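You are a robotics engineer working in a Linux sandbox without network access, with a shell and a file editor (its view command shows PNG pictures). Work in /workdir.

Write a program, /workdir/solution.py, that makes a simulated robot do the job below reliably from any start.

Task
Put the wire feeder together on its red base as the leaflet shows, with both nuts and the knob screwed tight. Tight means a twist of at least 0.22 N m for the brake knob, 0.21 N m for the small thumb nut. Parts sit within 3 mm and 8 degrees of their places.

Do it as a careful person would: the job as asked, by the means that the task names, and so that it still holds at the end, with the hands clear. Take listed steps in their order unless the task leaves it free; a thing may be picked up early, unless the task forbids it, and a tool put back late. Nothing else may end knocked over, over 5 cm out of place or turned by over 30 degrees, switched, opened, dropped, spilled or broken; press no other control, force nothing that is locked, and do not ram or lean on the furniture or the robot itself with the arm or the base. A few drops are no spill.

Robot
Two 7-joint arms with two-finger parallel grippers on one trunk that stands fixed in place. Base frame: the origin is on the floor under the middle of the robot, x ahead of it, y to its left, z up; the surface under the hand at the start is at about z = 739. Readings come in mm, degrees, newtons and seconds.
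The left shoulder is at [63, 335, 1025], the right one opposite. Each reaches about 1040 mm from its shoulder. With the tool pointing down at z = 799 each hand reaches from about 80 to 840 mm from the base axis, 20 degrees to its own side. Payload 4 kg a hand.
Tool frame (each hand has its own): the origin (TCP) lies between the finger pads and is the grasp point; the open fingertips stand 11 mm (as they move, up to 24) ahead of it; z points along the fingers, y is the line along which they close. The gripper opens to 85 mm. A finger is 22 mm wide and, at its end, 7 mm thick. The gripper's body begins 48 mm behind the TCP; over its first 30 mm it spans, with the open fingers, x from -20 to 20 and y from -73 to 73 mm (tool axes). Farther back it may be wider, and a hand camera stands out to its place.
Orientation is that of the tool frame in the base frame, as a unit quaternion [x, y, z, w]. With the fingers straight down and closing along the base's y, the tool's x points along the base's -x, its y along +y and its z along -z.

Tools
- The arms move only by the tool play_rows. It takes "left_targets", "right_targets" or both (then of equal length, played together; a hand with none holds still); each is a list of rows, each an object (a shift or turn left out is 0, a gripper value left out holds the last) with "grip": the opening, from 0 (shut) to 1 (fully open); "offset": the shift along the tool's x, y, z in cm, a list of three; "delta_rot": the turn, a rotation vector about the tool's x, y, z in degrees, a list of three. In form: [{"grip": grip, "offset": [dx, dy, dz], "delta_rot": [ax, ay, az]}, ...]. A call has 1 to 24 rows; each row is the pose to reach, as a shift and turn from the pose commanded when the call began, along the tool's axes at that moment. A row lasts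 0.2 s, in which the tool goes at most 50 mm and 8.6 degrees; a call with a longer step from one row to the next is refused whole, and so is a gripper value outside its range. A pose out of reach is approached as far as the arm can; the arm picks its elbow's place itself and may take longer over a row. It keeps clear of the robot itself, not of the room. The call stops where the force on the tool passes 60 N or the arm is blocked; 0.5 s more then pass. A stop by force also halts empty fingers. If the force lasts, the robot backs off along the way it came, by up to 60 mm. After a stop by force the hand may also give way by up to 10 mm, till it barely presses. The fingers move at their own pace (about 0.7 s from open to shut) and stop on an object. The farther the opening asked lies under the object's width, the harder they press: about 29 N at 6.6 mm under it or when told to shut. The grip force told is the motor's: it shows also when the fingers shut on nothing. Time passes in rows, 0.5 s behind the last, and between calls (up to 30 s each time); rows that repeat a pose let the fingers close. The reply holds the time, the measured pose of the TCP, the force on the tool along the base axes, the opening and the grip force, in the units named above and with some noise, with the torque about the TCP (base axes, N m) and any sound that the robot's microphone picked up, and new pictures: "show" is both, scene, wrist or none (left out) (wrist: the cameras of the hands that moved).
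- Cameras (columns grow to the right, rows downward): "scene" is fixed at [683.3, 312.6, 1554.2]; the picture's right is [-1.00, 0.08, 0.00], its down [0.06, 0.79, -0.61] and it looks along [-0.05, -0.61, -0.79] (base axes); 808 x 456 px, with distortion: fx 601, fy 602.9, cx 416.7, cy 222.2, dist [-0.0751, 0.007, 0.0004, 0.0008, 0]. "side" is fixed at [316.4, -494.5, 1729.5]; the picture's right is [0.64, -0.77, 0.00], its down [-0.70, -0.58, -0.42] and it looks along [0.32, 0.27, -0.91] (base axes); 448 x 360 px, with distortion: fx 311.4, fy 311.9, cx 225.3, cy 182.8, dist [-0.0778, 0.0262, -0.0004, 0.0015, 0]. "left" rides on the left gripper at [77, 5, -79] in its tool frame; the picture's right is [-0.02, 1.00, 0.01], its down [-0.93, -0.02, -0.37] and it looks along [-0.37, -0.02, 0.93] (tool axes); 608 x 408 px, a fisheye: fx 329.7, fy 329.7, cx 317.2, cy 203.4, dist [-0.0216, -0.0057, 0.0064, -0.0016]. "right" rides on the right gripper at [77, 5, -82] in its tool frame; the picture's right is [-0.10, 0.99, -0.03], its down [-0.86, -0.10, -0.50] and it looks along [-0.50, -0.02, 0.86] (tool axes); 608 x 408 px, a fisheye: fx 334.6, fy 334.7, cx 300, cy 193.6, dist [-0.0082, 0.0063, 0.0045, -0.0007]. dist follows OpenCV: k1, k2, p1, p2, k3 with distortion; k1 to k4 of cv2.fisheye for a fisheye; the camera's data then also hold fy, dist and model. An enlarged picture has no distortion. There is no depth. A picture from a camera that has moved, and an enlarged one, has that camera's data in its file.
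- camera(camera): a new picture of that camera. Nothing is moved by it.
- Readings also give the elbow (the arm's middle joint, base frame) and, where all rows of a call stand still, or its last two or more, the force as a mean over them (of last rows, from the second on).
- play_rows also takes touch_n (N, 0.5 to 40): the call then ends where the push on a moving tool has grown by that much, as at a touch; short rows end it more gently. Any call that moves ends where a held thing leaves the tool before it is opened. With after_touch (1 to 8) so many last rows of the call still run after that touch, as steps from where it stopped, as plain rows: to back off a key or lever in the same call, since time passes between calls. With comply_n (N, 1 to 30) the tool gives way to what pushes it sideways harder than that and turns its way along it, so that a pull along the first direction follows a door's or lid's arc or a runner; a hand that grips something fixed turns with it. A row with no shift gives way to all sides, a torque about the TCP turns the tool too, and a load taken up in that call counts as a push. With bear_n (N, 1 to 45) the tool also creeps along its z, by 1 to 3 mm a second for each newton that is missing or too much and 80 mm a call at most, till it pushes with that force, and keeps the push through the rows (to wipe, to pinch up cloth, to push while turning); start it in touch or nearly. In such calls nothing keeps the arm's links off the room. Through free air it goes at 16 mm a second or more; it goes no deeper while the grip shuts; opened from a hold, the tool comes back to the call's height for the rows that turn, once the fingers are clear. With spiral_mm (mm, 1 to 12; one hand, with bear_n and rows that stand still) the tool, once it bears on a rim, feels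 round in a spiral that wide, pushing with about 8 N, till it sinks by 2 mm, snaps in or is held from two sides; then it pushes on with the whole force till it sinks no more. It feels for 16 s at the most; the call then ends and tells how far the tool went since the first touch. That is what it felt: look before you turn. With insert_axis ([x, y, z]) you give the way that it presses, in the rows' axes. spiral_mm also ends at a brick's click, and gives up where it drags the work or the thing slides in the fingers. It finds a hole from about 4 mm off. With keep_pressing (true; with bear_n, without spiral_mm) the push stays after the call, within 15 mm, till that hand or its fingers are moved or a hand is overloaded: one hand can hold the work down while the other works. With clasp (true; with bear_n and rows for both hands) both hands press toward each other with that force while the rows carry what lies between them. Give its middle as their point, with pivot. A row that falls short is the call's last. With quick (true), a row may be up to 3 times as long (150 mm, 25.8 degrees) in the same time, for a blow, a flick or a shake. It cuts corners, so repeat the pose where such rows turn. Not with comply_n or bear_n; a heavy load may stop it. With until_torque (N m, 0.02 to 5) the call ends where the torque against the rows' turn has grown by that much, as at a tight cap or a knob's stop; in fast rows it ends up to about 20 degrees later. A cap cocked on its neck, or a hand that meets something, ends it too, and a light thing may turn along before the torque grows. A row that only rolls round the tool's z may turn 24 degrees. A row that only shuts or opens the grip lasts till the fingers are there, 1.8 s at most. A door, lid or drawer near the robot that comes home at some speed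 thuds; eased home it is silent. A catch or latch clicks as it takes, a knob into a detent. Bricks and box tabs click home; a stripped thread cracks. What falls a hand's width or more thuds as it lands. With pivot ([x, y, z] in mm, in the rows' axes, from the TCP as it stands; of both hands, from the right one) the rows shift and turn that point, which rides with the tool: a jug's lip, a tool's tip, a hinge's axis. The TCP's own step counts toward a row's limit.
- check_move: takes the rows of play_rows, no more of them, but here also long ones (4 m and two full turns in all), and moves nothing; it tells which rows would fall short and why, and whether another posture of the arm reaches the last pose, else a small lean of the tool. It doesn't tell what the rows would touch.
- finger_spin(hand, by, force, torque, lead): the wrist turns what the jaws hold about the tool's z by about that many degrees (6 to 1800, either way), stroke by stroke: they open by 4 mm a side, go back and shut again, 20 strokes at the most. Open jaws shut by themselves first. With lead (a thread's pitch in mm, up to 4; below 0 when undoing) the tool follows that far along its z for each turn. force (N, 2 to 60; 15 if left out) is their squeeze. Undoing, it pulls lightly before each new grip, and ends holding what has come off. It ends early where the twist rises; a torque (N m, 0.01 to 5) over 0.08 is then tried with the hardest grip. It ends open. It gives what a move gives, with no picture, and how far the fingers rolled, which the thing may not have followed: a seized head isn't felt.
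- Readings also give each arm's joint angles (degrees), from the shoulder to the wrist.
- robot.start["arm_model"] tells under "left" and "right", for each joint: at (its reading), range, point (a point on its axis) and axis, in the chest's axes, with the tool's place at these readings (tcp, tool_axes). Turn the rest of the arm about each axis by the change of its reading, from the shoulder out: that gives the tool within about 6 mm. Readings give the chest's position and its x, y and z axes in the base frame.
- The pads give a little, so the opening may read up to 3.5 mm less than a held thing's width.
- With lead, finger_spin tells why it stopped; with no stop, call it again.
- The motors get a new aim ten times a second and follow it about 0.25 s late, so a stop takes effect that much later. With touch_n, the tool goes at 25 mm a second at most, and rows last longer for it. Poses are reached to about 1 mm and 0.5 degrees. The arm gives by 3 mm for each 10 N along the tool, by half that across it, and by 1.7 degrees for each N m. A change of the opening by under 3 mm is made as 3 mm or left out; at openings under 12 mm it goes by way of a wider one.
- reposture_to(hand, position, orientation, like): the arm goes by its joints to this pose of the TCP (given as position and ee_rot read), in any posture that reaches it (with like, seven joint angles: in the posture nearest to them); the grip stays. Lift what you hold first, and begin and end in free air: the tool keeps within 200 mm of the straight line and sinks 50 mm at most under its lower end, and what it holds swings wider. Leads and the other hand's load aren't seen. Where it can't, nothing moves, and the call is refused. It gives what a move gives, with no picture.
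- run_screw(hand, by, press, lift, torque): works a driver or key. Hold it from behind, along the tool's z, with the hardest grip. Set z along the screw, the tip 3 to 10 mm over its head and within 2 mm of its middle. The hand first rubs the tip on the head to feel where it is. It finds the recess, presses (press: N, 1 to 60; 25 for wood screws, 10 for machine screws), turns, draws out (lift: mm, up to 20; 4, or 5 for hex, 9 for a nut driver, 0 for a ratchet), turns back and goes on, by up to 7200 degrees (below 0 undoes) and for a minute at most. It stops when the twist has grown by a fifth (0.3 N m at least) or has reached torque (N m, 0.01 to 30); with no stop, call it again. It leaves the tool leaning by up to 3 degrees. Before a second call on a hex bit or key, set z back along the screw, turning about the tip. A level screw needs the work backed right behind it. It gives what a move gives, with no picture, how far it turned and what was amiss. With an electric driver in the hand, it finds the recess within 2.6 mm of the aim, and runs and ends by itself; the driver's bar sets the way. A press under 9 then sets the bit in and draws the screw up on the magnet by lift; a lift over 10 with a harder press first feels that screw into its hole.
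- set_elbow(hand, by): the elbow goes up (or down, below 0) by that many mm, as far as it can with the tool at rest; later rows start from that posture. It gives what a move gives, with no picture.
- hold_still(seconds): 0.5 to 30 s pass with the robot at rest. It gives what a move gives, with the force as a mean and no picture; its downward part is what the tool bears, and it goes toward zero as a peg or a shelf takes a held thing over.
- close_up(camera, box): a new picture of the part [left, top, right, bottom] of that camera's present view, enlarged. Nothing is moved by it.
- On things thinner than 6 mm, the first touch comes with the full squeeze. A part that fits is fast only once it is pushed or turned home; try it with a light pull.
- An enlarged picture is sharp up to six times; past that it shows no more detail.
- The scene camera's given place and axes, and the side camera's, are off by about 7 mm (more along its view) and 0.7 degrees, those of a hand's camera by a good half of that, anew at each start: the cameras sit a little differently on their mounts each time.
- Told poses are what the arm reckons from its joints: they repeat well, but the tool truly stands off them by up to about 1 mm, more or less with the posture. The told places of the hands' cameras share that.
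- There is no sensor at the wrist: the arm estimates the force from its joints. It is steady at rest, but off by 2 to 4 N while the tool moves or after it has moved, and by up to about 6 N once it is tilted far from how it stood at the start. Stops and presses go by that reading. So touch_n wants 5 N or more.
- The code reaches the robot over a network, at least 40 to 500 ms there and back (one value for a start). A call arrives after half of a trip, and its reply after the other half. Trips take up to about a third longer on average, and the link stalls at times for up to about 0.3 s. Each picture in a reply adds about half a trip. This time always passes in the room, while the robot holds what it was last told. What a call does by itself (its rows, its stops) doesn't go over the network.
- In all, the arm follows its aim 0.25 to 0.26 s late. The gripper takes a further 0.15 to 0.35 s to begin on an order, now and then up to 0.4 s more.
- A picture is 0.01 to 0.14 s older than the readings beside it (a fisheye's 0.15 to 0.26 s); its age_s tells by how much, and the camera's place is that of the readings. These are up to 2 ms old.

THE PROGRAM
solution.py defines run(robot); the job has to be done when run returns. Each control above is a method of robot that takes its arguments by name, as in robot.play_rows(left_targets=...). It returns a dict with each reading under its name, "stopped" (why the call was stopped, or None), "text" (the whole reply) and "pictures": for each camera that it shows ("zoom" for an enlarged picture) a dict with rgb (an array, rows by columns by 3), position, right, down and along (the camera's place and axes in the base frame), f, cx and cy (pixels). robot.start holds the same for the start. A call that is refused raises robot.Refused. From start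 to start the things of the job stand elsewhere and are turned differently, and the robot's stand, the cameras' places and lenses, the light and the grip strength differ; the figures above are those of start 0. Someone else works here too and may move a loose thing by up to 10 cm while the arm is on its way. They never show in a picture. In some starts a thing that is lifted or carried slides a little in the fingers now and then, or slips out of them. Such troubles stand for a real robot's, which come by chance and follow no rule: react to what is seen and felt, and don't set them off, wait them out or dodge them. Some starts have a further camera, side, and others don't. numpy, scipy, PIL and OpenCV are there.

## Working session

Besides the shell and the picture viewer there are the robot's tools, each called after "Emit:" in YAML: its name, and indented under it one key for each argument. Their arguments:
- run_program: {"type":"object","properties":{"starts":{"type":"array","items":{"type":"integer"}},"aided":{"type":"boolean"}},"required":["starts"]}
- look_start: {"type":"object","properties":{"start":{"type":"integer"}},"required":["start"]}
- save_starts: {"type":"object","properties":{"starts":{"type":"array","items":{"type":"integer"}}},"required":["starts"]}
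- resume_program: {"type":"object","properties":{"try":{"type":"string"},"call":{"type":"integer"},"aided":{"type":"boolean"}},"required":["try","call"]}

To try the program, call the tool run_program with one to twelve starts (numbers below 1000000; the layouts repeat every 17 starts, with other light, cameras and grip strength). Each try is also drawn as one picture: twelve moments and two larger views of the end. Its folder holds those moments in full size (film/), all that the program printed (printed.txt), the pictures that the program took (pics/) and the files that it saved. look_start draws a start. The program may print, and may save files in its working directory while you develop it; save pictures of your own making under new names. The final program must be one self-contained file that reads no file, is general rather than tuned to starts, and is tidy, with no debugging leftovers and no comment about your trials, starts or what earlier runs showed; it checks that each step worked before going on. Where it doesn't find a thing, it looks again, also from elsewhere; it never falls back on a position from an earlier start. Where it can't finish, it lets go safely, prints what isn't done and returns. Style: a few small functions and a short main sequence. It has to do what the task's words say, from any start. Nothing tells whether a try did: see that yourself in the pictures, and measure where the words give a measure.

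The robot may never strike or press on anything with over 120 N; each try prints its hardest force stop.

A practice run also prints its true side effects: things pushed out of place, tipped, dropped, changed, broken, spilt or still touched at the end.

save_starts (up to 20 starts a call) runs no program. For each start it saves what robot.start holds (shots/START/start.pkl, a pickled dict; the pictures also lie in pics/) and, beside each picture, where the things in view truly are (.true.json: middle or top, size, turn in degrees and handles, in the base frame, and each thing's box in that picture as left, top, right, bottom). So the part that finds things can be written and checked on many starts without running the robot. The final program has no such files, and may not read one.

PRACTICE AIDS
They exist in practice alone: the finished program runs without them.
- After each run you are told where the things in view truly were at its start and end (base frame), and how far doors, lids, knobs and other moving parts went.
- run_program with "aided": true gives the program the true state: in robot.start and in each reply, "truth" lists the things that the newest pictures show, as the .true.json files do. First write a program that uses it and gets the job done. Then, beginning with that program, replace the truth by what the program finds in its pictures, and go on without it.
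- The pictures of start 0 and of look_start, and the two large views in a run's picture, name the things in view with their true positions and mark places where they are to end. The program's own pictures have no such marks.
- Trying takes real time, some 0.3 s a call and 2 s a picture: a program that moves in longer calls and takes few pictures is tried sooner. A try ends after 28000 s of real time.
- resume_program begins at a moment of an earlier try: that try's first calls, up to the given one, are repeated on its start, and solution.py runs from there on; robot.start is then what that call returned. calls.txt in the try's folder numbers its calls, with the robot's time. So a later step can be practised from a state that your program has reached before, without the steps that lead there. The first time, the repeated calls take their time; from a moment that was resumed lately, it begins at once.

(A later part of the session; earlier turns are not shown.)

Emit:
run_program:
  starts: [119,120,121,122,123,141,142,143,144,145,146,150]

```text
start 119: the program ran to its end; ended at 1789 s after 994 calls; force stops 0; side effects: none; picture: runs/059_start119/film.png
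truly, at the start (base frame, mm): feeder base middle [590.0, -281.0, 776.0], turned -102.0 degrees; cork brake ring middle [347.0, -423.0, 744.0], turned 24.0 degrees; feed spool middle [472.0, -200.0, 754.0], turned 144.0 degrees; wide pressure ring middle [725.0, -140.0, 744.0], turned -93.0 degrees; brass bush middle [898.0, -39.0, 744.0], turned 69.0 degrees; grooved roller middle [709.0, -262.0, 745.0], turned -45.0 degrees; brass bush middle [601.0, -31.0, 744.0], turned 10.0 degrees; grooved roller middle [727.0, -512.0, 745.0], turned 156.0 degrees; brass bush middle [640.0, -75.0, 744.0], turned 81.0 degrees; grooved roller middle [633.0, -592.0, 745.0], turned 120.0 degrees; brass bush middle [473.0, -509.0, 744.0], turned -50.0 degrees; grooved roller middle [602.0, -559.0, 745.0], turned -139.0 degrees; brass bush middle [838.0, -50.0, 744.0], turned -97.0 degrees; grooved roller middle [498.0, -540.0, 745.0], turned 80.0 degrees; wire guide middle [725.0, -18.0, 756.0], turned 47.0 degrees; wire guide middle [720.0, -185.0, 756.0], turned -156.0 degrees
truly, at the end (base frame, mm): feeder base middle [590.0, -279.0, 776.0], turned -103.0 degrees; cork brake ring middle [611.0, -187.0, 754.0], turned 79.0 degrees; feed spool middle [610.0, -187.0, 773.0], turned -162.0 degrees; wide pressure ring middle [611.0, -187.0, 793.0], turned 11.0 degrees; brass bush middle [583.0, -358.0, 754.0], turned 49.0 degrees; grooved roller middle [566.0, -334.0, 765.0], turned 16.0 degrees; brass bush middle [575.0, -294.0, 754.0], turned 27.0 degrees; grooved roller middle [584.0, -358.0, 765.0], turned 151.0 degrees; brass bush middle [592.0, -319.0, 754.0], turned 58.0 degrees; grooved roller middle [593.0, -319.0, 765.0], turned 55.0 degrees; brass bush middle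 [601.0, -280.0, 754.0], turned -24.0 degrees; grooved roller middle [575.0, -294.0, 765.0], turned -113.0 degrees; brass bush middle [566.0, -334.0, 754.0], turned -97.0 degrees; grooved roller middle [601.0, -280.0, 765.0], turned 105.0 degrees; wire guide middle [563.0, -399.0, 766.0], turned 78.0 degrees; wire guide middle [600.0, -234.0, 766.0], turned -103.0 degrees
The feeder is put together and tight.

start 120: the program ran to its end; ended at 1720 s after 1025 calls; force stops 0; side effects: none; picture: runs/059_start120/film.png
truly, at the start (base frame, mm): feeder base middle [543.0, -265.0, 784.0], turned -1.0 degrees; cork brake ring middle [383.0, -464.0, 754.0], turned 164.0 degrees; feed spool middle [786.0, -72.0, 764.0], turned 67.0 degrees; wide pressure ring middle [555.0, -475.0, 754.0], turned -59.0 degrees; brass bush middle [713.0, -129.0, 755.0], turned 84.0 degrees; grooved roller middle [887.0, -39.0, 756.0], turned -159.0 degrees; brass bush middle [696.0, -47.0, 755.0], turned 140.0 degrees; grooved roller middle [745.0, -508.0, 756.0], turned 101.0 degrees; brass bush middle [743.0, -284.0, 755.0], turned -139.0 degrees; grooved roller middle [650.0, -158.0, 756.0], turned 150.0 degrees; brass bush middle [778.0, -419.0, 755.0], turned -104.0 degrees; grooved roller middle [461.0, -366.0, 756.0], turned 76.0 degrees; brass bush middle [659.0, -481.0, 755.0], turned 135.0 degrees; grooved roller middle [649.0, -385.0, 756.0], turned 63.0 degrees; wire guide middle [750.0, -203.0, 766.0], turned 146.0 degrees; wire guide middle [983.0, -30.0, 766.0], turned -153.0 degrees
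truly, at the end (base frame, mm): feeder base middle [542.0, -265.0, 784.0], turned -1.0 degrees; cork brake ring middle [451.0, -264.0, 764.0], turned 165.0 degrees; feed spool middle [451.0, -264.0, 782.0], turned 66.0 degrees; wide pressure ring middle [451.0, -264.0, 801.0], turned 35.0 degrees; brass bush middle [558.0, -275.0, 764.0], turned 64.0 degrees; grooved roller middle [616.0, -254.0, 775.0], turned -122.0 degrees; grooved roller middle [597.0, -276.0, 775.0], turned 101.0 degrees; grooved roller middle [578.0, -254.0, 775.0], turned 149.0 degrees; brass bush middle [616.0, -254.0, 764.0], turned -39.0 degrees; grooved roller middle [540.0, -254.0, 775.0], turned 19.0 degrees; brass bush middle [540.0, -254.0, 764.0], turned 178.0 degrees; grooved roller middle [558.0, -276.0, 775.0], turned 55.0 degrees; wire guide middle [497.0, -264.0, 776.0], turned 179.0 degrees; wire guide middle [658.0, -266.0, 776.0], turned 179.0 degrees; roller cover middle [578.0, -269.0, 785.0], turned -1.0 degrees; brake knob middle [451.0, -264.0, 812.0], turned 147.0 degrees
The feeder is put together and tight.

start 121: the program ran to its end; ended at 2210 s after 1056 calls; force stops 0; side effects: none; picture: runs/059_start121/film.png
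truly, at the start (base frame, mm): feeder base middle [685.0, -219.0, 774.0], turned -102.0 degrees; cork brake ring middle [827.0, 41.0, 742.0], turned -14.0 degrees; feed spool middle [741.0, 2.0, 752.0], turned -108.0 degrees; wide pressure ring middle [554.0, -81.0, 742.0], turned 121.0 degrees; brass bush middle [503.0, -461.0, 742.0], turned 45.0 degrees; grooved roller middle [659.0, -412.0, 743.0], turned -10.0 degrees; brass bush middle [654.0, 94.0, 742.0], turned -53.0 degrees; grooved roller middle [764.0, -310.0, 743.0], turned 21.0 degrees; brass bush middle [763.0, -261.0, 742.0], turned -42.0 degrees; grooved roller middle [537.0, -318.0, 743.0], turned 109.0 degrees; brass bush middle [550.0, -531.0, 742.0], turned -119.0 degrees; grooved roller middle [709.0, -431.0, 743.0], turned -167.0 degrees; brass bush middle [484.0, -277.0, 742.0], turned 120.0 degrees; grooved roller middle [529.0, -244.0, 743.0], turned -103.0 degrees; wire guide middle [607.0, -141.0, 754.0], turned -120.0 degrees; wire guide middle [568.0, -292.0, 754.0], turned -118.0 degrees
truly, at the end (base frame, mm): feeder base middle [685.0, -219.0, 774.0], turned -102.0 degrees; cork brake ring middle [704.0, -124.0, 752.0], turned -20.0 degrees; feed spool middle [704.0, -124.0, 772.0], turned -98.0 degrees; wide pressure ring middle [703.0, -124.0, 792.0], turned 177.0 degrees; brass bush middle [670.0, -234.0, 752.0], turned 108.0 degrees; grooved roller middle [689.0, -259.0, 764.0], turned 82.0 degrees; brass bush middle [681.0, -299.0, 752.0], turned -76.0 degrees; grooved roller middle [680.0, -299.0, 764.0], turned -19.0 degrees; grooved roller middle [670.0, -234.0, 764.0], turned 163.0 degrees; brass bush middle [688.0, -259.0, 752.0], turned -94.0 degrees; grooved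 roller middle [661.0, -274.0, 764.0], turned -101.0 degrees; brass bush middle [697.0, -219.0, 752.0], turned 116.0 degrees; grooved roller middle [697.0, -219.0, 764.0], turned -99.0 degrees; wire guide middle [660.0, -341.0, 765.0], turned -101.0 degrees; wire guide middle [694.0, -172.0, 765.0], turned -102.0 degrees; roller cover middle [674.0, -256.0, 775.0], turned -102.0 degrees
Setback: the arm was stopped: stopped (right hand): the held thing left the tool; the commanded pose is now the measured one.
The feeder is put together and tight.

start 122: the program ran to its end; ended at 2246 s after 1257 calls; force stops 0; side effects: none; picture: runs/059_start122/film.png
truly, at the start (base frame, mm): feeder base middle [571.0, -40.0, 773.0], turned -8.0 degrees; cork brake ring middle [665.0, -149.0, 739.0], turned -126.0 degrees; feed spool middle [740.0, 312.0, 750.0], turned 97.0 degrees; wide pressure ring middle [764.0, -219.0, 739.0], turned -19.0 degrees; brass bush middle [640.0, 203.0, 739.0], turned -69.0 degrees; grooved roller middle [614.0, 290.0, 740.0], turned 180.0 degrees; brass bush middle [841.0, -201.0, 739.0], turned 140.0 degrees; grooved roller middle [599.0, -249.0, 740.0], turned 142.0 degrees; brass bush middle [724.0, -257.0, 739.0], turned 122.0 degrees; grooved roller middle [535.0, -253.0, 740.0], turned 93.0 degrees; brass bush middle [766.0, 155.0, 739.0], turned -134.0 degrees; grooved roller middle [655.0, -296.0, 740.0], turned 163.0 degrees; brass bush middle [578.0, 166.0, 739.0], turned -142.0 degrees; grooved roller middle [772.0, 87.0, 740.0], turned -156.0 degrees; wire guide middle [510.0, 231.0, 752.0], turned 98.0 degrees; wire guide middle [734.0, 227.0, 752.0], turned -154.0 degrees
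truly, at the end (base frame, mm): feeder base middle [571.0, -39.0, 773.0], turned -8.0 degrees; cork brake ring middle [470.0, -25.0, 750.0], turned -157.0 degrees; feed spool middle [470.0, -25.0, 771.0], turned 89.0 degrees; wide pressure ring middle [469.0, -26.0, 792.0], turned 67.0 degrees; brass bush middle [613.0, -32.0, 750.0], turned -90.0 degrees; grooved roller middle [656.0, -38.0, 762.0], turned -174.0 degrees; brass bush middle [631.0, -60.0, 750.0], turned 153.0 degrees; grooved roller middle [588.0, -54.0, 762.0], turned 114.0 degrees; brass bush middle [570.0, -26.0, 750.0], turned -165.0 degrees; grooved roller middle [570.0, -27.0, 762.0], turned 168.0 degrees; brass bush middle [655.0, -38.0, 750.0], turned -118.0 degrees; grooved roller middle [613.0, -33.0, 762.0], turned 170.0 degrees; brass bush middle [588.0, -54.0, 750.0], turned -167.0 degrees; grooved roller middle [631.0, -60.0, 762.0], turned -101.0 degrees; wire guide middle [521.0, -32.0, 763.0], turned 172.0 degrees; wire guide middle [701.0, -57.0, 763.0], turned 172.0 degrees
Setback: the brass bush is not where it was seen.
Setback: the roller is not in the fingers.
Setback: the arm was stopped: stopped (right hand): the held thing left the tool; the commanded pose is now the measured one.
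The feeder is put together and tight.

start 123: the program ran to its end; ended at 1821 s after 1072 calls; force stops 0; side effects: none; picture: runs/059_start123/film.png
truly, at the start (base frame, mm): feeder base middle [583.0, -213.0, 775.0], turned -86.0 degrees; cork brake ring middle [764.0, -63.0, 743.0], turned -76.0 degrees; feed spool middle [471.0, -150.0, 754.0], turned 105.0 degrees; wide pressure ring middle [550.0, -463.0, 743.0], turned 41.0 degrees; brass bush middle [740.0, -8.0, 744.0], turned -7.0 degrees; grooved roller middle [644.0, -499.0, 745.0], turned -29.0 degrees; brass bush middle [750.0, -624.0, 744.0], turned 50.0 degrees; grooved roller middle [684.0, -195.0, 745.0], turned 170.0 degrees; brass bush middle [630.0, -21.0, 744.0], turned -92.0 degrees; grooved roller middle [593.0, -500.0, 745.0], turned 91.0 degrees; brass bush middle [626.0, -457.0, 744.0], turned -116.0 degrees; grooved roller middle [557.0, 22.0, 745.0], turned -14.0 degrees; brass bush middle [388.0, -380.0, 744.0], turned 170.0 degrees; grooved roller middle [539.0, -409.0, 745.0], turned 167.0 degrees; wire guide middle [779.0, -22.0, 756.0], turned 71.0 degrees; wire guide middle [692.0, -42.0, 756.0], turned -26.0 degrees
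truly, at the end (base frame, mm): feeder base middle [582.0, -213.0, 775.0], turned -86.0 degrees; cork brake ring middle [575.0, -117.0, 753.0], turned -61.0 degrees; feed spool middle [575.0, -117.0, 773.0], turned 130.0 degrees; wide pressure ring middle [575.0, -117.0, 793.0], turned 135.0 degrees; brass bush middle [600.0, -290.0, 754.0], turned -4.0 degrees; grooved roller middle [597.0, -250.0, 765.0], turned -85.0 degrees; brass bush middle [575.0, -271.0, 754.0], turned 124.0 degrees; grooved roller middle [600.0, -290.0, 765.0], turned 130.0 degrees; brass bush middle [597.0, -250.0, 754.0], turned -118.0 degrees; grooved roller middle [572.0, -231.0, 765.0], turned -174.0 degrees; brass bush middle [572.0, -231.0, 754.0], turned -29.0 degrees; grooved roller middle [575.0, -271.0, 765.0], turned 28.0 degrees; brass bush middle [594.0, -209.0, 754.0], turned -121.0 degrees; grooved roller middle [594.0, -209.0, 765.0], turned -137.0 degrees; wire guide middle [591.0, -335.0, 766.0], turned -86.0 degrees; wire guide middle [579.0, -166.0, 766.0], turned -86.0 degrees
Setback: the fingers did not get hold of the brass bush.
The feeder is put together and tight.

start 141: the program ran to its end; ended at 2296 s after 1369 calls; force stops 0; side effects: none; picture: runs/059_start141/film.png
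truly, at the start (base frame, mm): feeder base middle [587.0, -121.0, 771.0], turned -95.0 degrees; cork brake ring middle [758.0, -41.0, 738.0], turned -60.0 degrees; feed spool middle [884.0, 82.0, 749.0], turned -144.0 degrees; wide pressure ring middle [580.0, -352.0, 738.0], turned -13.0 degrees; brass bush middle [697.0, 89.0, 739.0], turned 83.0 degrees; grooved roller middle [568.0, -490.0, 740.0], turned 8.0 degrees; brass bush middle [633.0, -363.0, 739.0], turned -91.0 degrees; grooved roller middle [776.0, -97.0, 740.0], turned 113.0 degrees; brass bush middle [641.0, -427.0, 739.0], turned -124.0 degrees; grooved roller middle [702.0, -333.0, 740.0], turned -163.0 degrees; brass bush middle [590.0, -436.0, 739.0], turned 25.0 degrees; grooved roller middle [442.0, -124.0, 740.0], turned -180.0 degrees; brass bush middle [523.0, -316.0, 739.0], turned 31.0 degrees; grooved roller middle [504.0, 21.0, 740.0], turned 124.0 degrees; wire guide middle [459.0, -77.0, 751.0], turned 179.0 degrees; wire guide middle [773.0, 36.0, 751.0], turned -77.0 degrees
truly, at the end (base frame, mm): feeder base middle [586.0, -120.0, 771.0], turned -96.0 degrees; cork brake ring middle [596.0, -24.0, 748.0], turned -56.0 degrees; feed spool middle [596.0, -25.0, 768.0], turned -105.0 degrees; wide pressure ring middle [596.0, -24.0, 788.0], turned 70.0 degrees; brass bush middle [590.0, -199.0, 749.0], turned 57.0 degrees; grooved roller middle [572.0, -137.0, 760.0], turned 34.0 degrees; brass bush middle [594.0, -159.0, 749.0], turned -77.0 degrees; grooved roller middle [590.0, -200.0, 760.0], turned 112.0 degrees; brass bush middle [569.0, -177.0, 749.0], turned -93.0 degrees; grooved roller middle [569.0, -177.0, 760.0], turned -130.0 degrees; brass bush middle [573.0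, -137.0, 749.0], turned 94.0 degrees; grooved roller middle [598.0, -119.0, 760.0], turned 176.0 degrees; brass bush middle [598.0, -119.0, 749.0], turned 55.0 degrees; grooved roller middle [594.0, -159.0, 760.0], turned -174.0 degrees; wire guide middle [591.0, -73.0, 761.0], turned -95.0 degrees; wire guide middle [574.0, -243.0, 761.0], turned -96.0 degrees
Setback: the brass bush is not where it was seen.
Setback: the cover is not seen on its seat.
Setback: the cover is not seen on its seat.
Setback: the cover is not seen on its seat.
The feeder is put together and tight.

start 142: the program ran to its end; ended at 2114 s after 1135 calls; force stops 0; side effects: none; picture: runs/059_start142/film.png
truly, at the start (base frame, mm): feeder base middle [483.0, -82.0, 788.0], turned 43.0 degrees; cork brake ring middle [828.0, -362.0, 753.0], turned 19.0 degrees; feed spool middle [580.0, 207.0, 765.0], turned -146.0 degrees; wide pressure ring middle [785.0, -318.0, 753.0], turned -79.0 degrees; brass bush middle [674.0, 292.0, 754.0], turned 102.0 degrees; grooved roller middle [632.0, -299.0, 755.0], turned 132.0 degrees; brass bush middle [757.0, 274.0, 754.0], turned 117.0 degrees; grooved roller middle [521.0, -297.0, 755.0], turned -161.0 degrees; brass bush middle [702.0, -395.0, 754.0], turned 167.0 degrees; grooved roller middle [566.0, 146.0, 755.0], turned 172.0 degrees; brass bush middle [559.0, -262.0, 754.0], turned 29.0 degrees; grooved roller middle [696.0, 177.0, 755.0], turned 16.0 degrees; brass bush middle [807.0, -206.0, 754.0], turned 74.0 degrees; grooved roller middle [728.0, -197.0, 755.0], turned -178.0 degrees; wire guide middle [763.0, 37.0, 767.0], turned 159.0 degrees; wire guide middle [746.0, -125.0, 767.0], turned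 173.0 degrees
truly, at the end (base frame, mm): feeder base middle [482.0, -82.0, 788.0], turned 43.0 degrees; cork brake ring middle [407.0, -152.0, 764.0], turned 84.0 degrees; feed spool middle [408.0, -152.0, 785.0], turned -163.0 degrees; wide pressure ring middle [407.0, -152.0, 806.0], turned 9.0 degrees; brass bush middle [536.0, -48.0, 765.0], turned 102.0 degrees; grooved roller middle [504.0, -78.0, 777.0], turned 159.0 degrees; brass bush middle [535.0, -16.0, 765.0], turned 87.0 degrees; grooved roller middle [472.0, -74.0, 777.0], turned -178.0 degrees; brass bush middle [505.0, -77.0, 765.0], turned 102.0 degrees; grooved roller middle [536.0, -48.0, 777.0], turned 152.0 degrees; brass bush middle [472.0, -74.0, 765.0], turned 78.0 degrees; grooved roller middle [535.0, -15.0, 777.0], turned 82.0 degrees; brass bush middle [503.0, -45.0, 765.0], turned 109.0 degrees; grooved roller middle [503.0, -45.0, 777.0], turned -135.0 degrees; wire guide middle [579.0, 8.0, 778.0], turned 43.0 degrees; wire guide middle [446.0, -116.0, 778.0], turned -137.0 degrees
Setback: the thumb nut is not where it was seen.
The feeder is put together and tight.

start 143: the program ran to its end; ended at 3734 s after 2285 calls; force stops 0; side effects: none; picture: runs/059_start143/film.png
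truly, at the start (base frame, mm): feeder base middle [665.0, -55.0, 778.0], turned -72.0 degrees; cork brake ring middle [647.0, -253.0, 746.0], turned -174.0 degrees; feed spool middle [569.0, -107.0, 756.0], turned 140.0 degrees; wide pressure ring middle [640.0, 262.0, 746.0], turned -8.0 degrees; brass bush middle [437.0, 45.0, 746.0], turned -177.0 degrees; grooved roller middle [526.0, 212.0, 747.0], turned 59.0 degrees; brass bush middle [484.0, -168.0, 746.0], turned -48.0 degrees; grooved roller middle [518.0, -257.0, 747.0], turned 88.0 degrees; brass bush middle [589.0, -279.0, 746.0], turned 131.0 degrees; grooved roller middle [465.0, -128.0, 747.0], turned -173.0 degrees; brass bush middle [734.0, -207.0, 746.0], turned -73.0 degrees; grooved roller middle [893.0, -354.0, 747.0], turned -17.0 degrees; brass bush middle [764.0, -98.0, 746.0], turned -29.0 degrees; grooved roller middle [738.0, 240.0, 747.0], turned -143.0 degrees; wire guide middle [689.0, 208.0, 758.0], turned -120.0 degrees; wire guide middle [551.0, -10.0, 758.0], turned -121.0 degrees
truly, at the end (base frame, mm): feeder base middle [665.0, -55.0, 778.0], turned -72.0 degrees; cork brake ring middle [647.0, -253.0, 746.0], turned -174.0 degrees; feed spool middle [569.0, -107.0, 756.0], turned 140.0 degrees; wide pressure ring middle [640.0, 262.0, 746.0], turned -8.0 degrees; brass bush middle [689.0, -88.0, 756.0], turned 156.0 degrees; grooved roller middle [689.0, -88.0, 768.0], turned -49.0 degrees; brass bush middle [676.0, -49.0, 756.0], turned 15.0 degrees; grooved roller middle [660.0, -76.0, 768.0], turned 174.0 degrees; brass bush middle [660.0, -76.0, 756.0], turned -158.0 degrees; grooved roller middle [676.0, -49.0, 768.0], turned 175.0 degrees; brass bush middle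 [673.0, -115.0, 756.0], turned -96.0 degrees; grooved roller middle [673.0, -115.0, 768.0], turned 92.0 degrees; brass bush middle [702.0, -127.0, 756.0], turned -25.0 degrees; grooved roller middle [702.0, -127.0, 768.0], turned 169.0 degrees; wire guide middle [517.0, -20.0, 758.0], turned -146.0 degrees; wire guide middle [650.0, -10.0, 769.0], turned -72.0 degrees
Setback: the brass bush is not where it was seen.
Setback: the base is not where it was seen.
Setback: the base is not where it was seen.
Setback: the base is not where it was seen.
Setback: the base is not where it was seen.
Setback: the base is not where it was seen.
Setback: the base is not where it was seen.
Setback: the base is not where it was seen.
Setback: the base is not where it was seen.
Setback: the base is not where it was seen.
Setback: the base is not where it was seen.
Giving up: the wire guide could not be fitted.
Not done: wire guide, cover, thumb nut, thumb nut, cork ring, spool, pressure ring, brake knob

start 144: the program ran to its end; ended at 1891 s after 968 calls; force stops 0; side effects: none; picture: runs/059_start144/film.png
truly, at the start (base frame, mm): feeder base middle [553.0, -213.0, 772.0], turned -94.0 degrees; cork brake ring middle [560.0, -13.0, 741.0], turned -86.0 degrees; feed spool middle [451.0, -279.0, 751.0], turned -155.0 degrees; wide pressure ring middle [661.0, -210.0, 741.0], turned -18.0 degrees; brass bush middle [725.0, -204.0, 741.0], turned -96.0 degrees; grooved roller middle [719.0, -133.0, 742.0], turned -95.0 degrees; brass bush middle [750.0, -320.0, 741.0], turned -106.0 degrees; grooved roller middle [354.0, -519.0, 742.0], turned 114.0 degrees; brass bush middle [447.0, -507.0, 741.0], turned 89.0 degrees; grooved roller middle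 [378.0, 142.0, 742.0], turned 30.0 degrees; brass bush middle [736.0, -103.0, 741.0], turned -163.0 degrees; grooved roller middle [423.0, -379.0, 742.0], turned -24.0 degrees; brass bush middle [509.0, -531.0, 741.0], turned -46.0 degrees; grooved roller middle [664.0, 13.0, 742.0], turned 70.0 degrees; wire guide middle [698.0, -83.0, 753.0], turned -108.0 degrees; wire guide middle [687.0, -329.0, 753.0], turned -4.0 degrees
truly, at the end (base frame, mm): feeder base middle [551.0, -212.0, 772.0], turned -94.0 degrees; cork brake ring middle [558.0, -118.0, 751.0], turned -90.0 degrees; feed spool middle [558.0, -117.0, 770.0], turned -113.0 degrees; wide pressure ring middle [557.0, -118.0, 790.0], turned 59.0 degrees; grooved roller middle [536.0, -268.0, 762.0], turned -3.0 degrees; grooved roller middle [563.0, -210.0, 762.0], turned 90.0 degrees; brass bush middle [562.0, -210.0, 751.0], turned 122.0 degrees; grooved roller middle [560.0, -250.0, 762.0], turned -102.0 degrees; grooved roller middle [539.0, -228.0, 762.0], turned -6.0 degrees; brass bush middle [539.0, -228.0, 751.0], turned 33.0 degrees; grooved roller middle [558.0, -290.0, 762.0], turned 5.0 degrees; wire guide middle [543.0, -333.0, 763.0], turned -94.0 degrees; wire guide middle [554.0, -165.0, 763.0], turned 86.0 degrees; roller cover middle [544.0, -249.0, 773.0], turned -94.0 degrees; brake knob middle [558.0, -118.0, 801.0], turned 41.0 degrees; small thumb nut middle [523.0, -299.0, 784.0], turned -149.0 degrees
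Setback: the spool is not where it was seen.
The feeder is put together and tight.

start 145: the program ran to its end; ended at 4705 s after 2179 calls; force stops 0; side effects: none; picture: runs/059_start145/film.png
truly, at the start (base frame, mm): feeder base middle [624.0, -157.0, 769.0], turned -110.0 degrees; cork brake ring middle [770.0, 198.0, 737.0], turned 9.0 degrees; feed spool middle [495.0, 183.0, 748.0], turned -151.0 degrees; wide pressure ring middle [600.0, -421.0, 737.0], turned 39.0 degrees; brass bush middle [634.0, 140.0, 738.0], turned 26.0 degrees; grooved roller middle [690.0, 196.0, 739.0], turned 176.0 degrees; brass bush middle [796.0, -299.0, 738.0], turned -90.0 degrees; grooved roller middle [460.0, -396.0, 739.0], turned -104.0 degrees; brass bush middle [723.0, -371.0, 738.0], turned 15.0 degrees; grooved roller middle [769.0, -127.0, 739.0], turned 52.0 degrees; brass bush middle [788.0, -167.0, 738.0], turned 21.0 degrees; grooved roller middle [458.0, -282.0, 739.0], turned -70.0 degrees; brass bush middle [598.0, -377.0, 738.0], turned -148.0 degrees; grooved roller middle [672.0, -373.0, 739.0], turned 143.0 degrees; wire guide middle [463.0, 35.0, 750.0], turned -76.0 degrees; wire guide middle [574.0, 41.0, 750.0], turned 30.0 degrees
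truly, at the end (base frame, mm): feeder base middle [624.0, -157.0, 769.0], turned -111.0 degrees; cork brake ring middle [658.0, -69.0, 747.0], turned -21.0 degrees; feed spool middle [658.0, -69.0, 766.0], turned 179.0 degrees; wide pressure ring middle [657.0, -69.0, 786.0], turned 133.0 degrees; brass bush middle [593.0, -206.0, 748.0], turned -2.0 degrees; grooved roller middle [607.0, -233.0, 759.0], turned 87.0 degrees; brass bush middle [622.0, -196.0, 748.0], turned -105.0 degrees; grooved roller middle [607.0, -169.0, 759.0], turned -44.0 degrees; brass bush middle [607.0, -169.0, 748.0], turned 60.0 degrees; grooved roller middle [593.0, -206.0, 759.0], turned 90.0 degrees; brass bush middle [607.0, -233.0, 748.0], turned 25.0 degrees; grooved roller middle [636.0, -158.0, 759.0], turned -68.0 degrees; brass bush middle [636.0, -158.0, 748.0], turned -141.0 degrees; grooved roller middle [622.0, -195.0, 759.0], turned -128.0 degrees; wire guide middle [641.0, -113.0, 760.0], turned -111.0 degrees; wire guide middle [581.0, -270.0, 760.0], turned 69.0 degrees
Setback: the fingers did not get hold of the brass bush.
Setback: the pressure ring is not seen on its seat.
Setback: the hand cannot get at the pressure ring.
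Setback: the hand cannot get at the pressure ring.
Setback: the hand cannot get at the pressure ring.
Setback: the hand cannot get at the pressure ring.
Setback: the hand cannot get at the pressure ring.
Setback: the hand cannot get at the pressure ring.
Setback: the hand cannot get at the pressure ring.
Setback: the hand cannot get at the pressure ring.
Setback: the hand cannot get at the pressure ring.
Giving up: the pressure ring could not be fitted.
Not done: pressure ring, brake knob

start 146: the program ran to its end; ended at 2186 s after 1071 calls; force stops 0; side effects: none; picture: runs/059_start146/film.png
truly, at the start (base frame, mm): feeder base middle [599.0, -156.0, 774.0], turned 0.0 degrees; cork brake ring middle [577.0, -390.0, 740.0], turned 39.0 degrees; feed spool middle [759.0, 174.0, 751.0], turned -4.0 degrees; wide pressure ring middle [813.0, -311.0, 740.0], turned -177.0 degrees; brass bush middle [811.0, -152.0, 740.0], turned -136.0 degrees; grooved roller middle [752.0, -39.0, 741.0], turned 39.0 degrees; brass bush middle [684.0, -297.0, 740.0], turned -105.0 degrees; grooved roller middle [576.0, 122.0, 741.0], turned -174.0 degrees; brass bush middle [441.0, -306.0, 740.0], turned 85.0 degrees; grooved roller middle [599.0, -47.0, 741.0], turned -169.0 degrees; brass bush middle [409.0, 57.0, 740.0], turned -131.0 degrees; grooved roller middle [504.0, -350.0, 741.0], turned 162.0 degrees; brass bush middle [558.0, 21.0, 740.0], turned 46.0 degrees; grooved roller middle [639.0, -247.0, 741.0], turned 127.0 degrees; wire guide middle [612.0, 69.0, 753.0], turned 178.0 degrees; wire guide middle [706.0, 136.0, 753.0], turned 1.0 degrees
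truly, at the end (base frame, mm): feeder base middle [598.0, -156.0, 774.0], turned 0.0 degrees; cork brake ring middle [497.0, -155.0, 750.0], turned 61.0 degrees; feed spool middle [498.0, -155.0, 771.0], turned -29.0 degrees; wide pressure ring middle [497.0, -155.0, 792.0], turned -93.0 degrees; brass bush middle [682.0, -143.0, 751.0], turned -89.0 degrees; grooved roller middle [682.0, -143.0, 763.0], turned 76.0 degrees; brass bush middle [660.0, -168.0, 751.0], turned -104.0 degrees; grooved roller middle [660.0, -168.0, 763.0], turned 103.0 degrees; brass bush middle [596.0, -143.0, 751.0], turned 39.0 degrees; grooved roller middle [639.0, -143.0, 763.0], turned -173.0 degrees; brass bush middle [617.0, -168.0, 751.0], turned 177.0 degrees; grooved roller middle [596.0, -143.0, 763.0], turned -107.0 degrees; brass bush middle [639.0, -143.0, 751.0], turned 28.0 degrees; grooved roller middle [617.0, -168.0, 763.0], turned 75.0 degrees; wire guide middle [549.0, -155.0, 764.0], turned 180.0 degrees; wire guide middle [729.0, -155.0, 764.0], turned 0.0 degrees
Setback: there is no free way for the hand.
The feeder is put together and tight.

start 150: the program ran to its end; ended at 1885 s after 1070 calls; force stops 0; side effects: none; picture: runs/059_start150/film.png
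truly, at the start (base frame, mm): feeder base middle [622.0, -200.0, 774.0], turned -92.0 degrees; cork brake ring middle [792.0, -69.0, 742.0], turned -101.0 degrees; feed spool middle [761.0, 22.0, 752.0], turned 112.0 degrees; wide pressure ring middle [535.0, -269.0, 742.0], turned -52.0 degrees; brass bush middle [585.0, -369.0, 742.0], turned 124.0 degrees; grooved roller middle [867.0, 93.0, 743.0], turned -135.0 degrees; brass bush middle [418.0, -378.0, 742.0], turned -125.0 degrees; grooved roller middle [644.0, -426.0, 743.0], turned 44.0 degrees; brass bush middle [640.0, -469.0, 742.0], turned -134.0 degrees; grooved roller middle [559.0, 86.0, 743.0], turned -121.0 degrees; brass bush middle [456.0, -362.0, 742.0], turned -59.0 degrees; grooved roller middle [505.0, -81.0, 743.0], turned -22.0 degrees; brass bush middle [436.0, 22.0, 742.0], turned 51.0 degrees; grooved roller middle [881.0, -475.0, 743.0], turned 136.0 degrees; wire guide middle [516.0, 12.0, 755.0], turned 112.0 degrees; wire guide middle [737.0, -391.0, 755.0], turned -9.0 degrees
truly, at the end (base frame, mm): feeder base middle [622.0, -200.0, 774.0], turned -92.0 degrees; cork brake ring middle [625.0, -102.0, 752.0], turned -103.0 degrees; feed spool middle [626.0, -101.0, 772.0], turned 123.0 degrees; wide pressure ring middle [626.0, -101.0, 792.0], turned 29.0 degrees; brass bush middle [608.0, -259.0, 752.0], turned -124.0 degrees; grooved roller middle [631.0, -281.0, 764.0], turned 163.0 degrees; brass bush middle [633.0, -198.0, 752.0], turned -104.0 degrees; grooved roller middle [609.0, -218.0, 764.0], turned 125.0 degrees; brass bush middle [631.0, -281.0, 752.0], turned -62.0 degrees; grooved roller middle [633.0, -239.0, 764.0], turned 94.0 degrees; brass bush middle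 [609.0, -218.0, 752.0], turned 7.0 degrees; grooved roller middle [634.0, -198.0, 764.0], turned -39.0 degrees; brass bush middle [632.0, -239.0, 752.0], turned 21.0 degrees; wire guide middle [624.0, -151.0, 765.0], turned 88.0 degrees; wire guide middle [618.0, -326.0, 765.0], turned 88.0 degrees; roller cover middle [616.0, -239.0, 775.0], turned -92.0 degrees
Setback: there is no free way for the hand.
The feeder is put together and tight.
```

```bash
cd /workdir
cat > dev/seq.py <<'EOF'
import sys,glob
d=glob.glob('/workdir/runs/'+sys.argv[1].replace('s','_start'))[0]
z=0;out=[]
for l in open(d+'/calls.txt'):
    l=l.split(); n=l[3]
    if n=='close_up': z+=1
    out.append((int(l[0]),{'play_rows':'p','reposture_to':'R','hold_still':'','close_up':f'Z{z-1} ','set_elbow':'e'}[n]))
print(''.join(n if i%50 else f"[{i}]{n}" for i,n in out[int(sys.argv[2]):int(sys.argv[3])]))
EOF
python3 dev/seq.py 059s143 400 560; echo; python3 dev/seq.py 059s145 800 960; echo; python3 dev/seq.py 059s141 400 560
```

```text
Z90 Z91 pRRZ92 ppppRRRRpppppRZ93 ppppRZ94 RRRRRRRRZ95 RZ96 RRZ97 R[450]Z98 RRZ99 RRZ100 RRRRZ101 RRRZ102 RRZ103 RZ104 RRZ105 RZ106 RRZ107 RZ108 RRRZ109 RRR[500]RRRRRZ110 RZ111 RRZ112 RZ113 RRZ114 RRZ115 RRRRZ116 RRRZ117 RRZ118 RZ119 RRZ120 RZ121 [550]RRZ122 RZ123 pRRR

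ppppppppZ114 Z115 pRRZ116 ppppRRRRpppppRZ117 ppppRRRZ118 Z119 ppppp[850]pZ120 Z121 pRZ122 ppppRRRZ123 Z124 ppppppZ125 Z126 pRRRZ127 ppppRRRZ128 Z129 ppp[900]ppeppppeppppeppppZ130 Z131 pRpRZ132 RZ133 RZ134 RZ135 RZ136 RZ137 RZ138 RZ139 R[950]Z140 RZ141 RZ142 RZ143 R

pRRRpppppRZ93 ppppRRRZ94 Z95 ppppZ96 Z97 pRZ98 ppppRZ99 Z100 pppp[450]Z101 Z102 pRpRZ103 RZ104 RZ105 RZ106 RZ107 RZ108 RZ109 RZ110 RZ111 RZ112 RZ113 RZ114 RZ115 RZ116 R[500]Z117 RZ118 RZ119 RZ120 RZ121 pRZ122 ppppRpppppZ123 ppppRRRZ124 Z125 ppppZ126 Z127 pR[550]pRZ128 RZ129 RZ130 R
```

```bash
cd /workdir && cat src/30_view.py src/70_parts.py
```

```text
# ---------------------------------------------------------------- pictures

def camera_pose(picture):
    T = pose(picture["position"])
    T[:3, :3] = Rotation.from_matrix(np.c_[picture["right"], picture["down"], picture["along"]]).as_matrix()
    return T


def warped(image, H, size):
    return cv2.warpPerspective(image, H, size, flags=cv2.WARP_INVERSE_MAP | cv2.INTER_LINEAR, borderMode=cv2.BORDER_REPLICATE)


def blurred(image, sigma):
    return cv2.GaussianBlur(image, (0, 0), sigma)


def edge_directions(shade):
    """The doubled direction of the edges as a vector, of length near 1 on the crest of a clear edge."""
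    gx, gy = (cv2.Sobel(shade, cv2.CV_32F, *order, scale=1 / 8) for order in ((1, 0), (0, 1)))
    power = gx * gx + gy * gy
    return np.array([gx * gx - gy * gy, 2 * gx * gy]) / (cv2.dilate(power, np.ones((5, 5))) + 0.022 ** 2)


def turned_away(T, solid, eye):
    """Whether the solid is a mere rim, on a face that the eye doesn't see."""
    return np.ptp(solid[:, 2]) == 0 and unit(moved(inv(T), eye) - solid[0])[2] * np.sign(solid[0, 2]) < 0.3


def redness(rgb):
    return (rgb[..., 0] - rgb[..., 1]) / (rgb[..., 0] + rgb[..., 1] + 20)


class View:
    """An enlarged picture of a hand's camera."""

    def __init__(self, hand, picture):
        self.hand, self.told = hand, camera_pose(picture)
        self.rgb = blurred(picture["rgb"].astype(np.float32), 0.7)
        self.shade = np.log(self.rgb.min(2) + 25)
        self.brightness = np.median(self.rgb[::8, ::8].max(2))
        self.K = np.array([[picture["f"], 0, picture["cx"]], [0, picture["f"], picture["cy"]], [0, 0, 1]])
        self.tool = self.told @ inv(hand.mount)
        self.clear = np.zeros(self.rgb.shape[:2], np.uint8)
        self.clear[4:-4, 4:-4] = 1
        for solid in finger_blocks(hand.width):
            self.hide(self.tool, solid, hand.doubt)

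    @property
    def T(self):
        return self.told @ self.hand.correction

    @property
    def eye(self):
        return self.T[:3, 3]

    def pixels(self, points):
        p = moved(inv(self.T), points) @ self.K.T
        return p[..., :2] / np.maximum(p[..., 2:], 1)

    def from_plane(self, z):
        """The homography from (x, y) at height z to pixels."""
        P = self.K @ inv(self.T)[:3]
        return np.c_[P[:, :2], P[:, 2] * z + P[:, 3]]

    def colours(self, uv):
        return cv2.remap(self.rgb, uv.astype(np.float32), None, cv2.INTER_LINEAR, borderMode=cv2.BORDER_REPLICATE)

    def tones(self, points):
        """The colours at these points, as shares of the table's."""
        return (np.minimum(self.colours(self.pixels(points)[None])[0] / self.hand.tint, 255) + 10) / (self.brightness + 10)

    def hide(self, T, solid, margin):
        corners = self.pixels(moved(T, solid + margin * np.sign(solid - solid.mean(0))))
        cv2.fillConvexPoly(self.clear, cv2.convexHull(corners.clip(-3e4, 3e4).astype(np.int32)), 0)

    def shows(self, uv):
        u, v = uv.clip(0, np.array(self.clear.shape[::-1]) - 1).astype(int).T
        return self.clear[v, u] > 0

    def outline(self, T, solid):
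        """Points of a convex solid along its outline, with the outline's outward normals in the picture."""
        uv = self.pixels(moved(T, solid))
        i = cv2.convexHull(uv.astype(np.float32), returnPoints=False)[:, 0]
        j = np.roll(i, -1)
        side = uv[j] - uv[i]
        length = norm(side, axis=1) + 1e-9
        ends = np.cumsum(length)
        way = np.linspace(0, ends[-1], int(np.clip(ends[-1] / 5, 24, 240)), endpoint=False)
        k = np.searchsorted(ends, way, side="right")
        rest = ((ends[k] - way) / length[k])[:, None]
        points = solid[i[k]] * rest + solid[j[k]] * (1 - rest)
        seen = self.shows(self.pixels(moved(T, points)))
        return points[seen], (np.c_[side[k, 1], -side[k, 0]] / length[k, None])[seen]

    def edges(self, uv, normals, reach, red_inside):
        """How far along each normal the best edge lies (NaN: none); red_inside is 1, -1, or 0 for any edge."""
        t = np.arange(-reach - 3, reach + 4)
        rgb = self.colours(uv[:, None] + normals[:, None] * t[:, None])
        slope = norm(rgb[:, 3:-1] - rgb[:, 1:-3], axis=2)
        before, here, after = slope[:, :-2], slope[:, 1:-1], slope[:, 2:]
        merit = np.sqrt(here)
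        if red_inside:
            merit = red_inside * (redness(rgb[:, 1:-5]) - redness(rgb[:, 5:-1])) - 0.1
        merit = merit * (here >= np.maximum(before, after)) * (here > 6) * np.exp(-0.5 * (t[3:-3] / reach) ** 2)
        exact = t[3:-3] + 0.5 * (before - after) / np.minimum(before - 2 * here + after, -1e-6)
        return np.where(merit.max(1) > 0, exact[np.arange(len(uv)), merit.argmax(1)], np.nan)


class Chart:
    """A level square round a point, cut into cells, onto which pictures are laid."""

    def __init__(self, middle, reach, cell):
        self.corner, self.cell, self.size = np.subtract(middle, (reach, reach, 0)), cell, (round(2 * reach / cell),) * 2

    def cells(self, points):
        return np.round((points - self.corner)[..., :2] / self.cell).clip(0, self.size[0] - 1).astype(np.int32)

    def cast(self, points, eye):
        """Where the eye sees these points on the chart's level."""
        return eye + (points - eye) * (self.corner[2] - eye[2]) / (points[..., 2:] - eye[2])

    def laid(self, view, image):
        x, y, z = self.corner
        return warped(image, view.from_plane(z) @ [[self.cell, 0, x], [0, self.cell, y], [0, 0, 1]], self.size)

    def edges(self, views):
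        """The directions of the edges on which the views agree."""
        shown = [self.laid(view, view.clear) for view in views]
        total = sum(valid * edge_directions(self.laid(view, view.shade)) for view, valid in zip(views, shown))
        return total / np.maximum(sum(shown), min(len(views), 3))

    def covered(self, parts, views):
        """The cells that these parts cover in any of the views, or nearly so."""
        mask = np.zeros(self.size, np.uint8)
        for part, view in itertools.product(parts, views):
            if view.shows(view.pixels(part.T[:3, 3])):
                cv2.fillConvexPoly(mask, cv2.convexHull(self.cells(self.cast(part.points, view.eye))), 1)
        return cv2.dilate(mask, np.ones((7, 7))) > 0

    def peaks(self, image, least):
        """The heights and places of the image's peaks, the highest first."""
        cells = np.argwhere((image > least) & (image == cv2.dilate(image, np.ones((21, 21)))))
        return best_first((image[v, u], self.corner + (u * self.cell, v * self.cell, 0)) for v, u in cells)[:60]


def fit_outlines(views, outlines, place, slack, reaches):
    """Adjusts the parameters of place(x) till the outlines lie on edges in all views.

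    `slack` is how far each parameter may be expected to go from zero.
    Returns the pose and the share of each outline in sight that lies on an edge.
    """
    x, slack = np.zeros(len(slack)), np.array(slack, float)

    def misses(x):
        T = place(x)
        return [((view.pixels(moved(T, points)) - found) * normals).sum(1) for view, points, normals, found, _ in pairs]

    for reach in reaches:
        T, pairs = place(x), []
        for view, (number, (solid, red_inside)) in itertools.product(views, enumerate(outlines)):
            if turned_away(T, solid, view.eye):
                continue
            points, normals = view.outline(T, solid)
            uv = view.pixels(moved(T, points))
            if len(uv) and np.ptp(uv, axis=0).max() > reach:
                found = uv + normals * view.edges(uv, normals, reach, red_inside)[:, None]
                pairs.append((view, points, normals, found, number))
        x = least_squares(lambda x: np.nan_to_num(np.concatenate(misses(x) + [x / slack])), x,
                          loss="cauchy", f_scale=reach / 5, x_scale=slack, max_nfev=15).x
    hits = {0: []}
    for pair, miss in zip(pairs, misses(x)):
        hits.setdefault(pair[-1], []).extend(abs(miss) < 0.6 * reaches[-1])
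    return place(x), np.array([np.mean(on_edge + [0.5]) for on_edge in hits.values()])


# ---------------------------------------------------------------- finding the parts

def agreement(chart, edges, part, eye):
    """For each cell of the chart, how well the edges suit the part's outlines if the eye sees its middle there."""
    solids = [solid for solid, _ in part.kind.outlines if not turned_away(part.T, solid, eye)]
    shadows = [(chart.cast(moved(part.T, solid), eye) - chart.cast(part.T[:3, 3], eye))[:, :2] / chart.cell for solid in solids]
    reach, weights, stencil = int(abs(shadows[0]).max()) + 4, [1.0] + [0.35] * (len(solids) - 1), 0
    for weight, shadow in zip(weights, shadows):
        image = np.zeros((8 * reach + 4,) * 2, np.float32)
        cv2.fillConvexPoly(image, cv2.convexHull((4 * (shadow + reach) + 2).astype(np.int32)), 1.0)
        outline = edge_directions(cv2.resize(image, None, fx=0.25, fy=0.25, interpolation=cv2.INTER_AREA))
        stencil = stencil + weight / sum(weights) * outline / norm(outline, axis=0).sum()
    return sum(cv2.filter2D(layer, -1, kernel) for layer, kernel in zip(edges, stencil))


def hues(views, points):
    """The warmth, greenness and brightness at these points against the table's, as logarithms."""
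    shown = [view for view in views if view.shows(view.pixels(points)).mean() > 0.5] or views
    red, green, blue = np.log(np.median([view.tones(points) for view in shown], 0)).T
    return np.c_[red - blue, green - (red + blue) / 2, np.max([red, green, blue], 0).clip(max=0.4)]


def colour_likeness(views, part):
    """Near 1 if the colour is right and no leaves grow from the thing, as from a hub of the other kit."""
    face = moved(part.T, 0.72 * part.kind.points)
    if part.upright:
        face[:, 2] = part.top
    miss = (np.median(hues(views, face), 0) - part.kind.colour) / (0.25 + 0.35 * abs(part.kind.colour[0]), 0.3, 0.6)
    leaves = hues(views, part.T[:3, 3] + lathe((24, 0)))[:, 1] > 0.4
    return math.exp(-(miss ** 4).sum()) * (not (leaves & np.roll(leaves, 24)).any())


def matches(views, sample, reach, cell):
    """Scored sightings of the sample's shape within `reach` of it, on the same face and level; the best first."""
    kind, middle = sample.kind, sample.T[:3, 3]
    chart = Chart((*middle[:2], middle[2] if kind.round and not sample.way_up else sample.top - 0.5), reach, cell)
    edges, eye = chart.edges(views), views[0].eye if len(views) == 1 else middle + (0, 0, 1e6)
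    best, turns = np.zeros((2, *chart.size), np.float32)
    for turn in np.arange(0, sample.period or 1, math.degrees(2.2 * cell / kind.half.max())):
        score = agreement(chart, edges, Part(kind, nudged(sample.T, turn=(0, 0, turn))), eye)
        turns[score > best], best = turn, np.maximum(best, score)
    return [(score, Part(kind, nudged(sample.T, at - chart.cast(middle, eye), (0, 0, turns.T[tuple(chart.cells(at))]))))
            for score, at in chart.peaks(best, 0.15)]


def best_fit(view, guess):
    """How well a close view bears out that a part lies about as guessed, and its pose put right."""
    size, found = guess.kind.half.max(), []
    near = [part for _, part in matches([view], guess, 1.5 * size + 25, max(0.4, size / 50)) if apart(part.T, guess.T) < 14]
    for part, turn in itertools.product([guess] + near[:3], range(0, guess.period or 1, 180)):
        T, support = fit_outlines([view], part.kind.outlines, lambda x: nudged(part.T, (*x[:2], 0), (0, 0, turn + x[2])),
                                  (2, 2, 3), (16, 10, 6, 4))
        found.append((support.mean(), Part(part.kind, T)))
    return best_first(found)[0]


def locate(views, kind, centres, scale):
    """Scored poses of a part that may lie or lean in any way, with its middle at one of the centres."""
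    middle, size, random = np.median(centres, 0), norm(kind.half), np.random.default_rng(0)
    chart, rough = Chart(middle, 100 + size, size / 18), []
    sights = [(view.eye, chart.edges([view]), chart.cells(chart.cast(centres, view.eye)) @ (1, chart.size[0])) for view in views]
    for face, spread in itertools.product(kind.faces, (1, 12, 25)):
        for turn in np.arange(0, Part(kind, face).period or 4 * spread, 3):
            part = Part(kind, pose(middle, (0, 0, turn), scale) @ pose(turn=(*random.normal(0, spread, 2), 0)) @ face)
            scores = sum(agreement(chart, edges, part, eye).take(cells) for eye, edges, cells in sights)
            rough.append((scores.max(), nudged(part.T, centres[scores.argmax()] - middle)))
    for _, guess in best_first(rough)[:24]:
        T, support = fit_outlines(views, kind.outlines, lambda x: nudged(guess, x[:3], x[3:]),
                                  (5, 5, 5, 15, 15, 15), (round(6 + size / 4), 8, 5, 3))
        yield support.mean(), Part(kind, T)


def band_up(view, guide):
    """The pose of a wire guide with its z toward the end that has the green band."""
    girth = guide.kind.points[abs(guide.kind.points[:, 2]) < 1]
    facing = girth[np.argsort(norm(moved(guide.T, girth) - view.eye, axis=1))[:5]]
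    heights = np.outer((1, -1), GREEN_BAND + np.arange(-3, 4)).ravel()
    greenest = max(heights, key=lambda z: np.median(hues([view], moved(guide.T, facing + (0, 0, z)))[:, 1]))
    return guide.T @ pose(turn=(180 * (greenest < 0), 0, 0))
```

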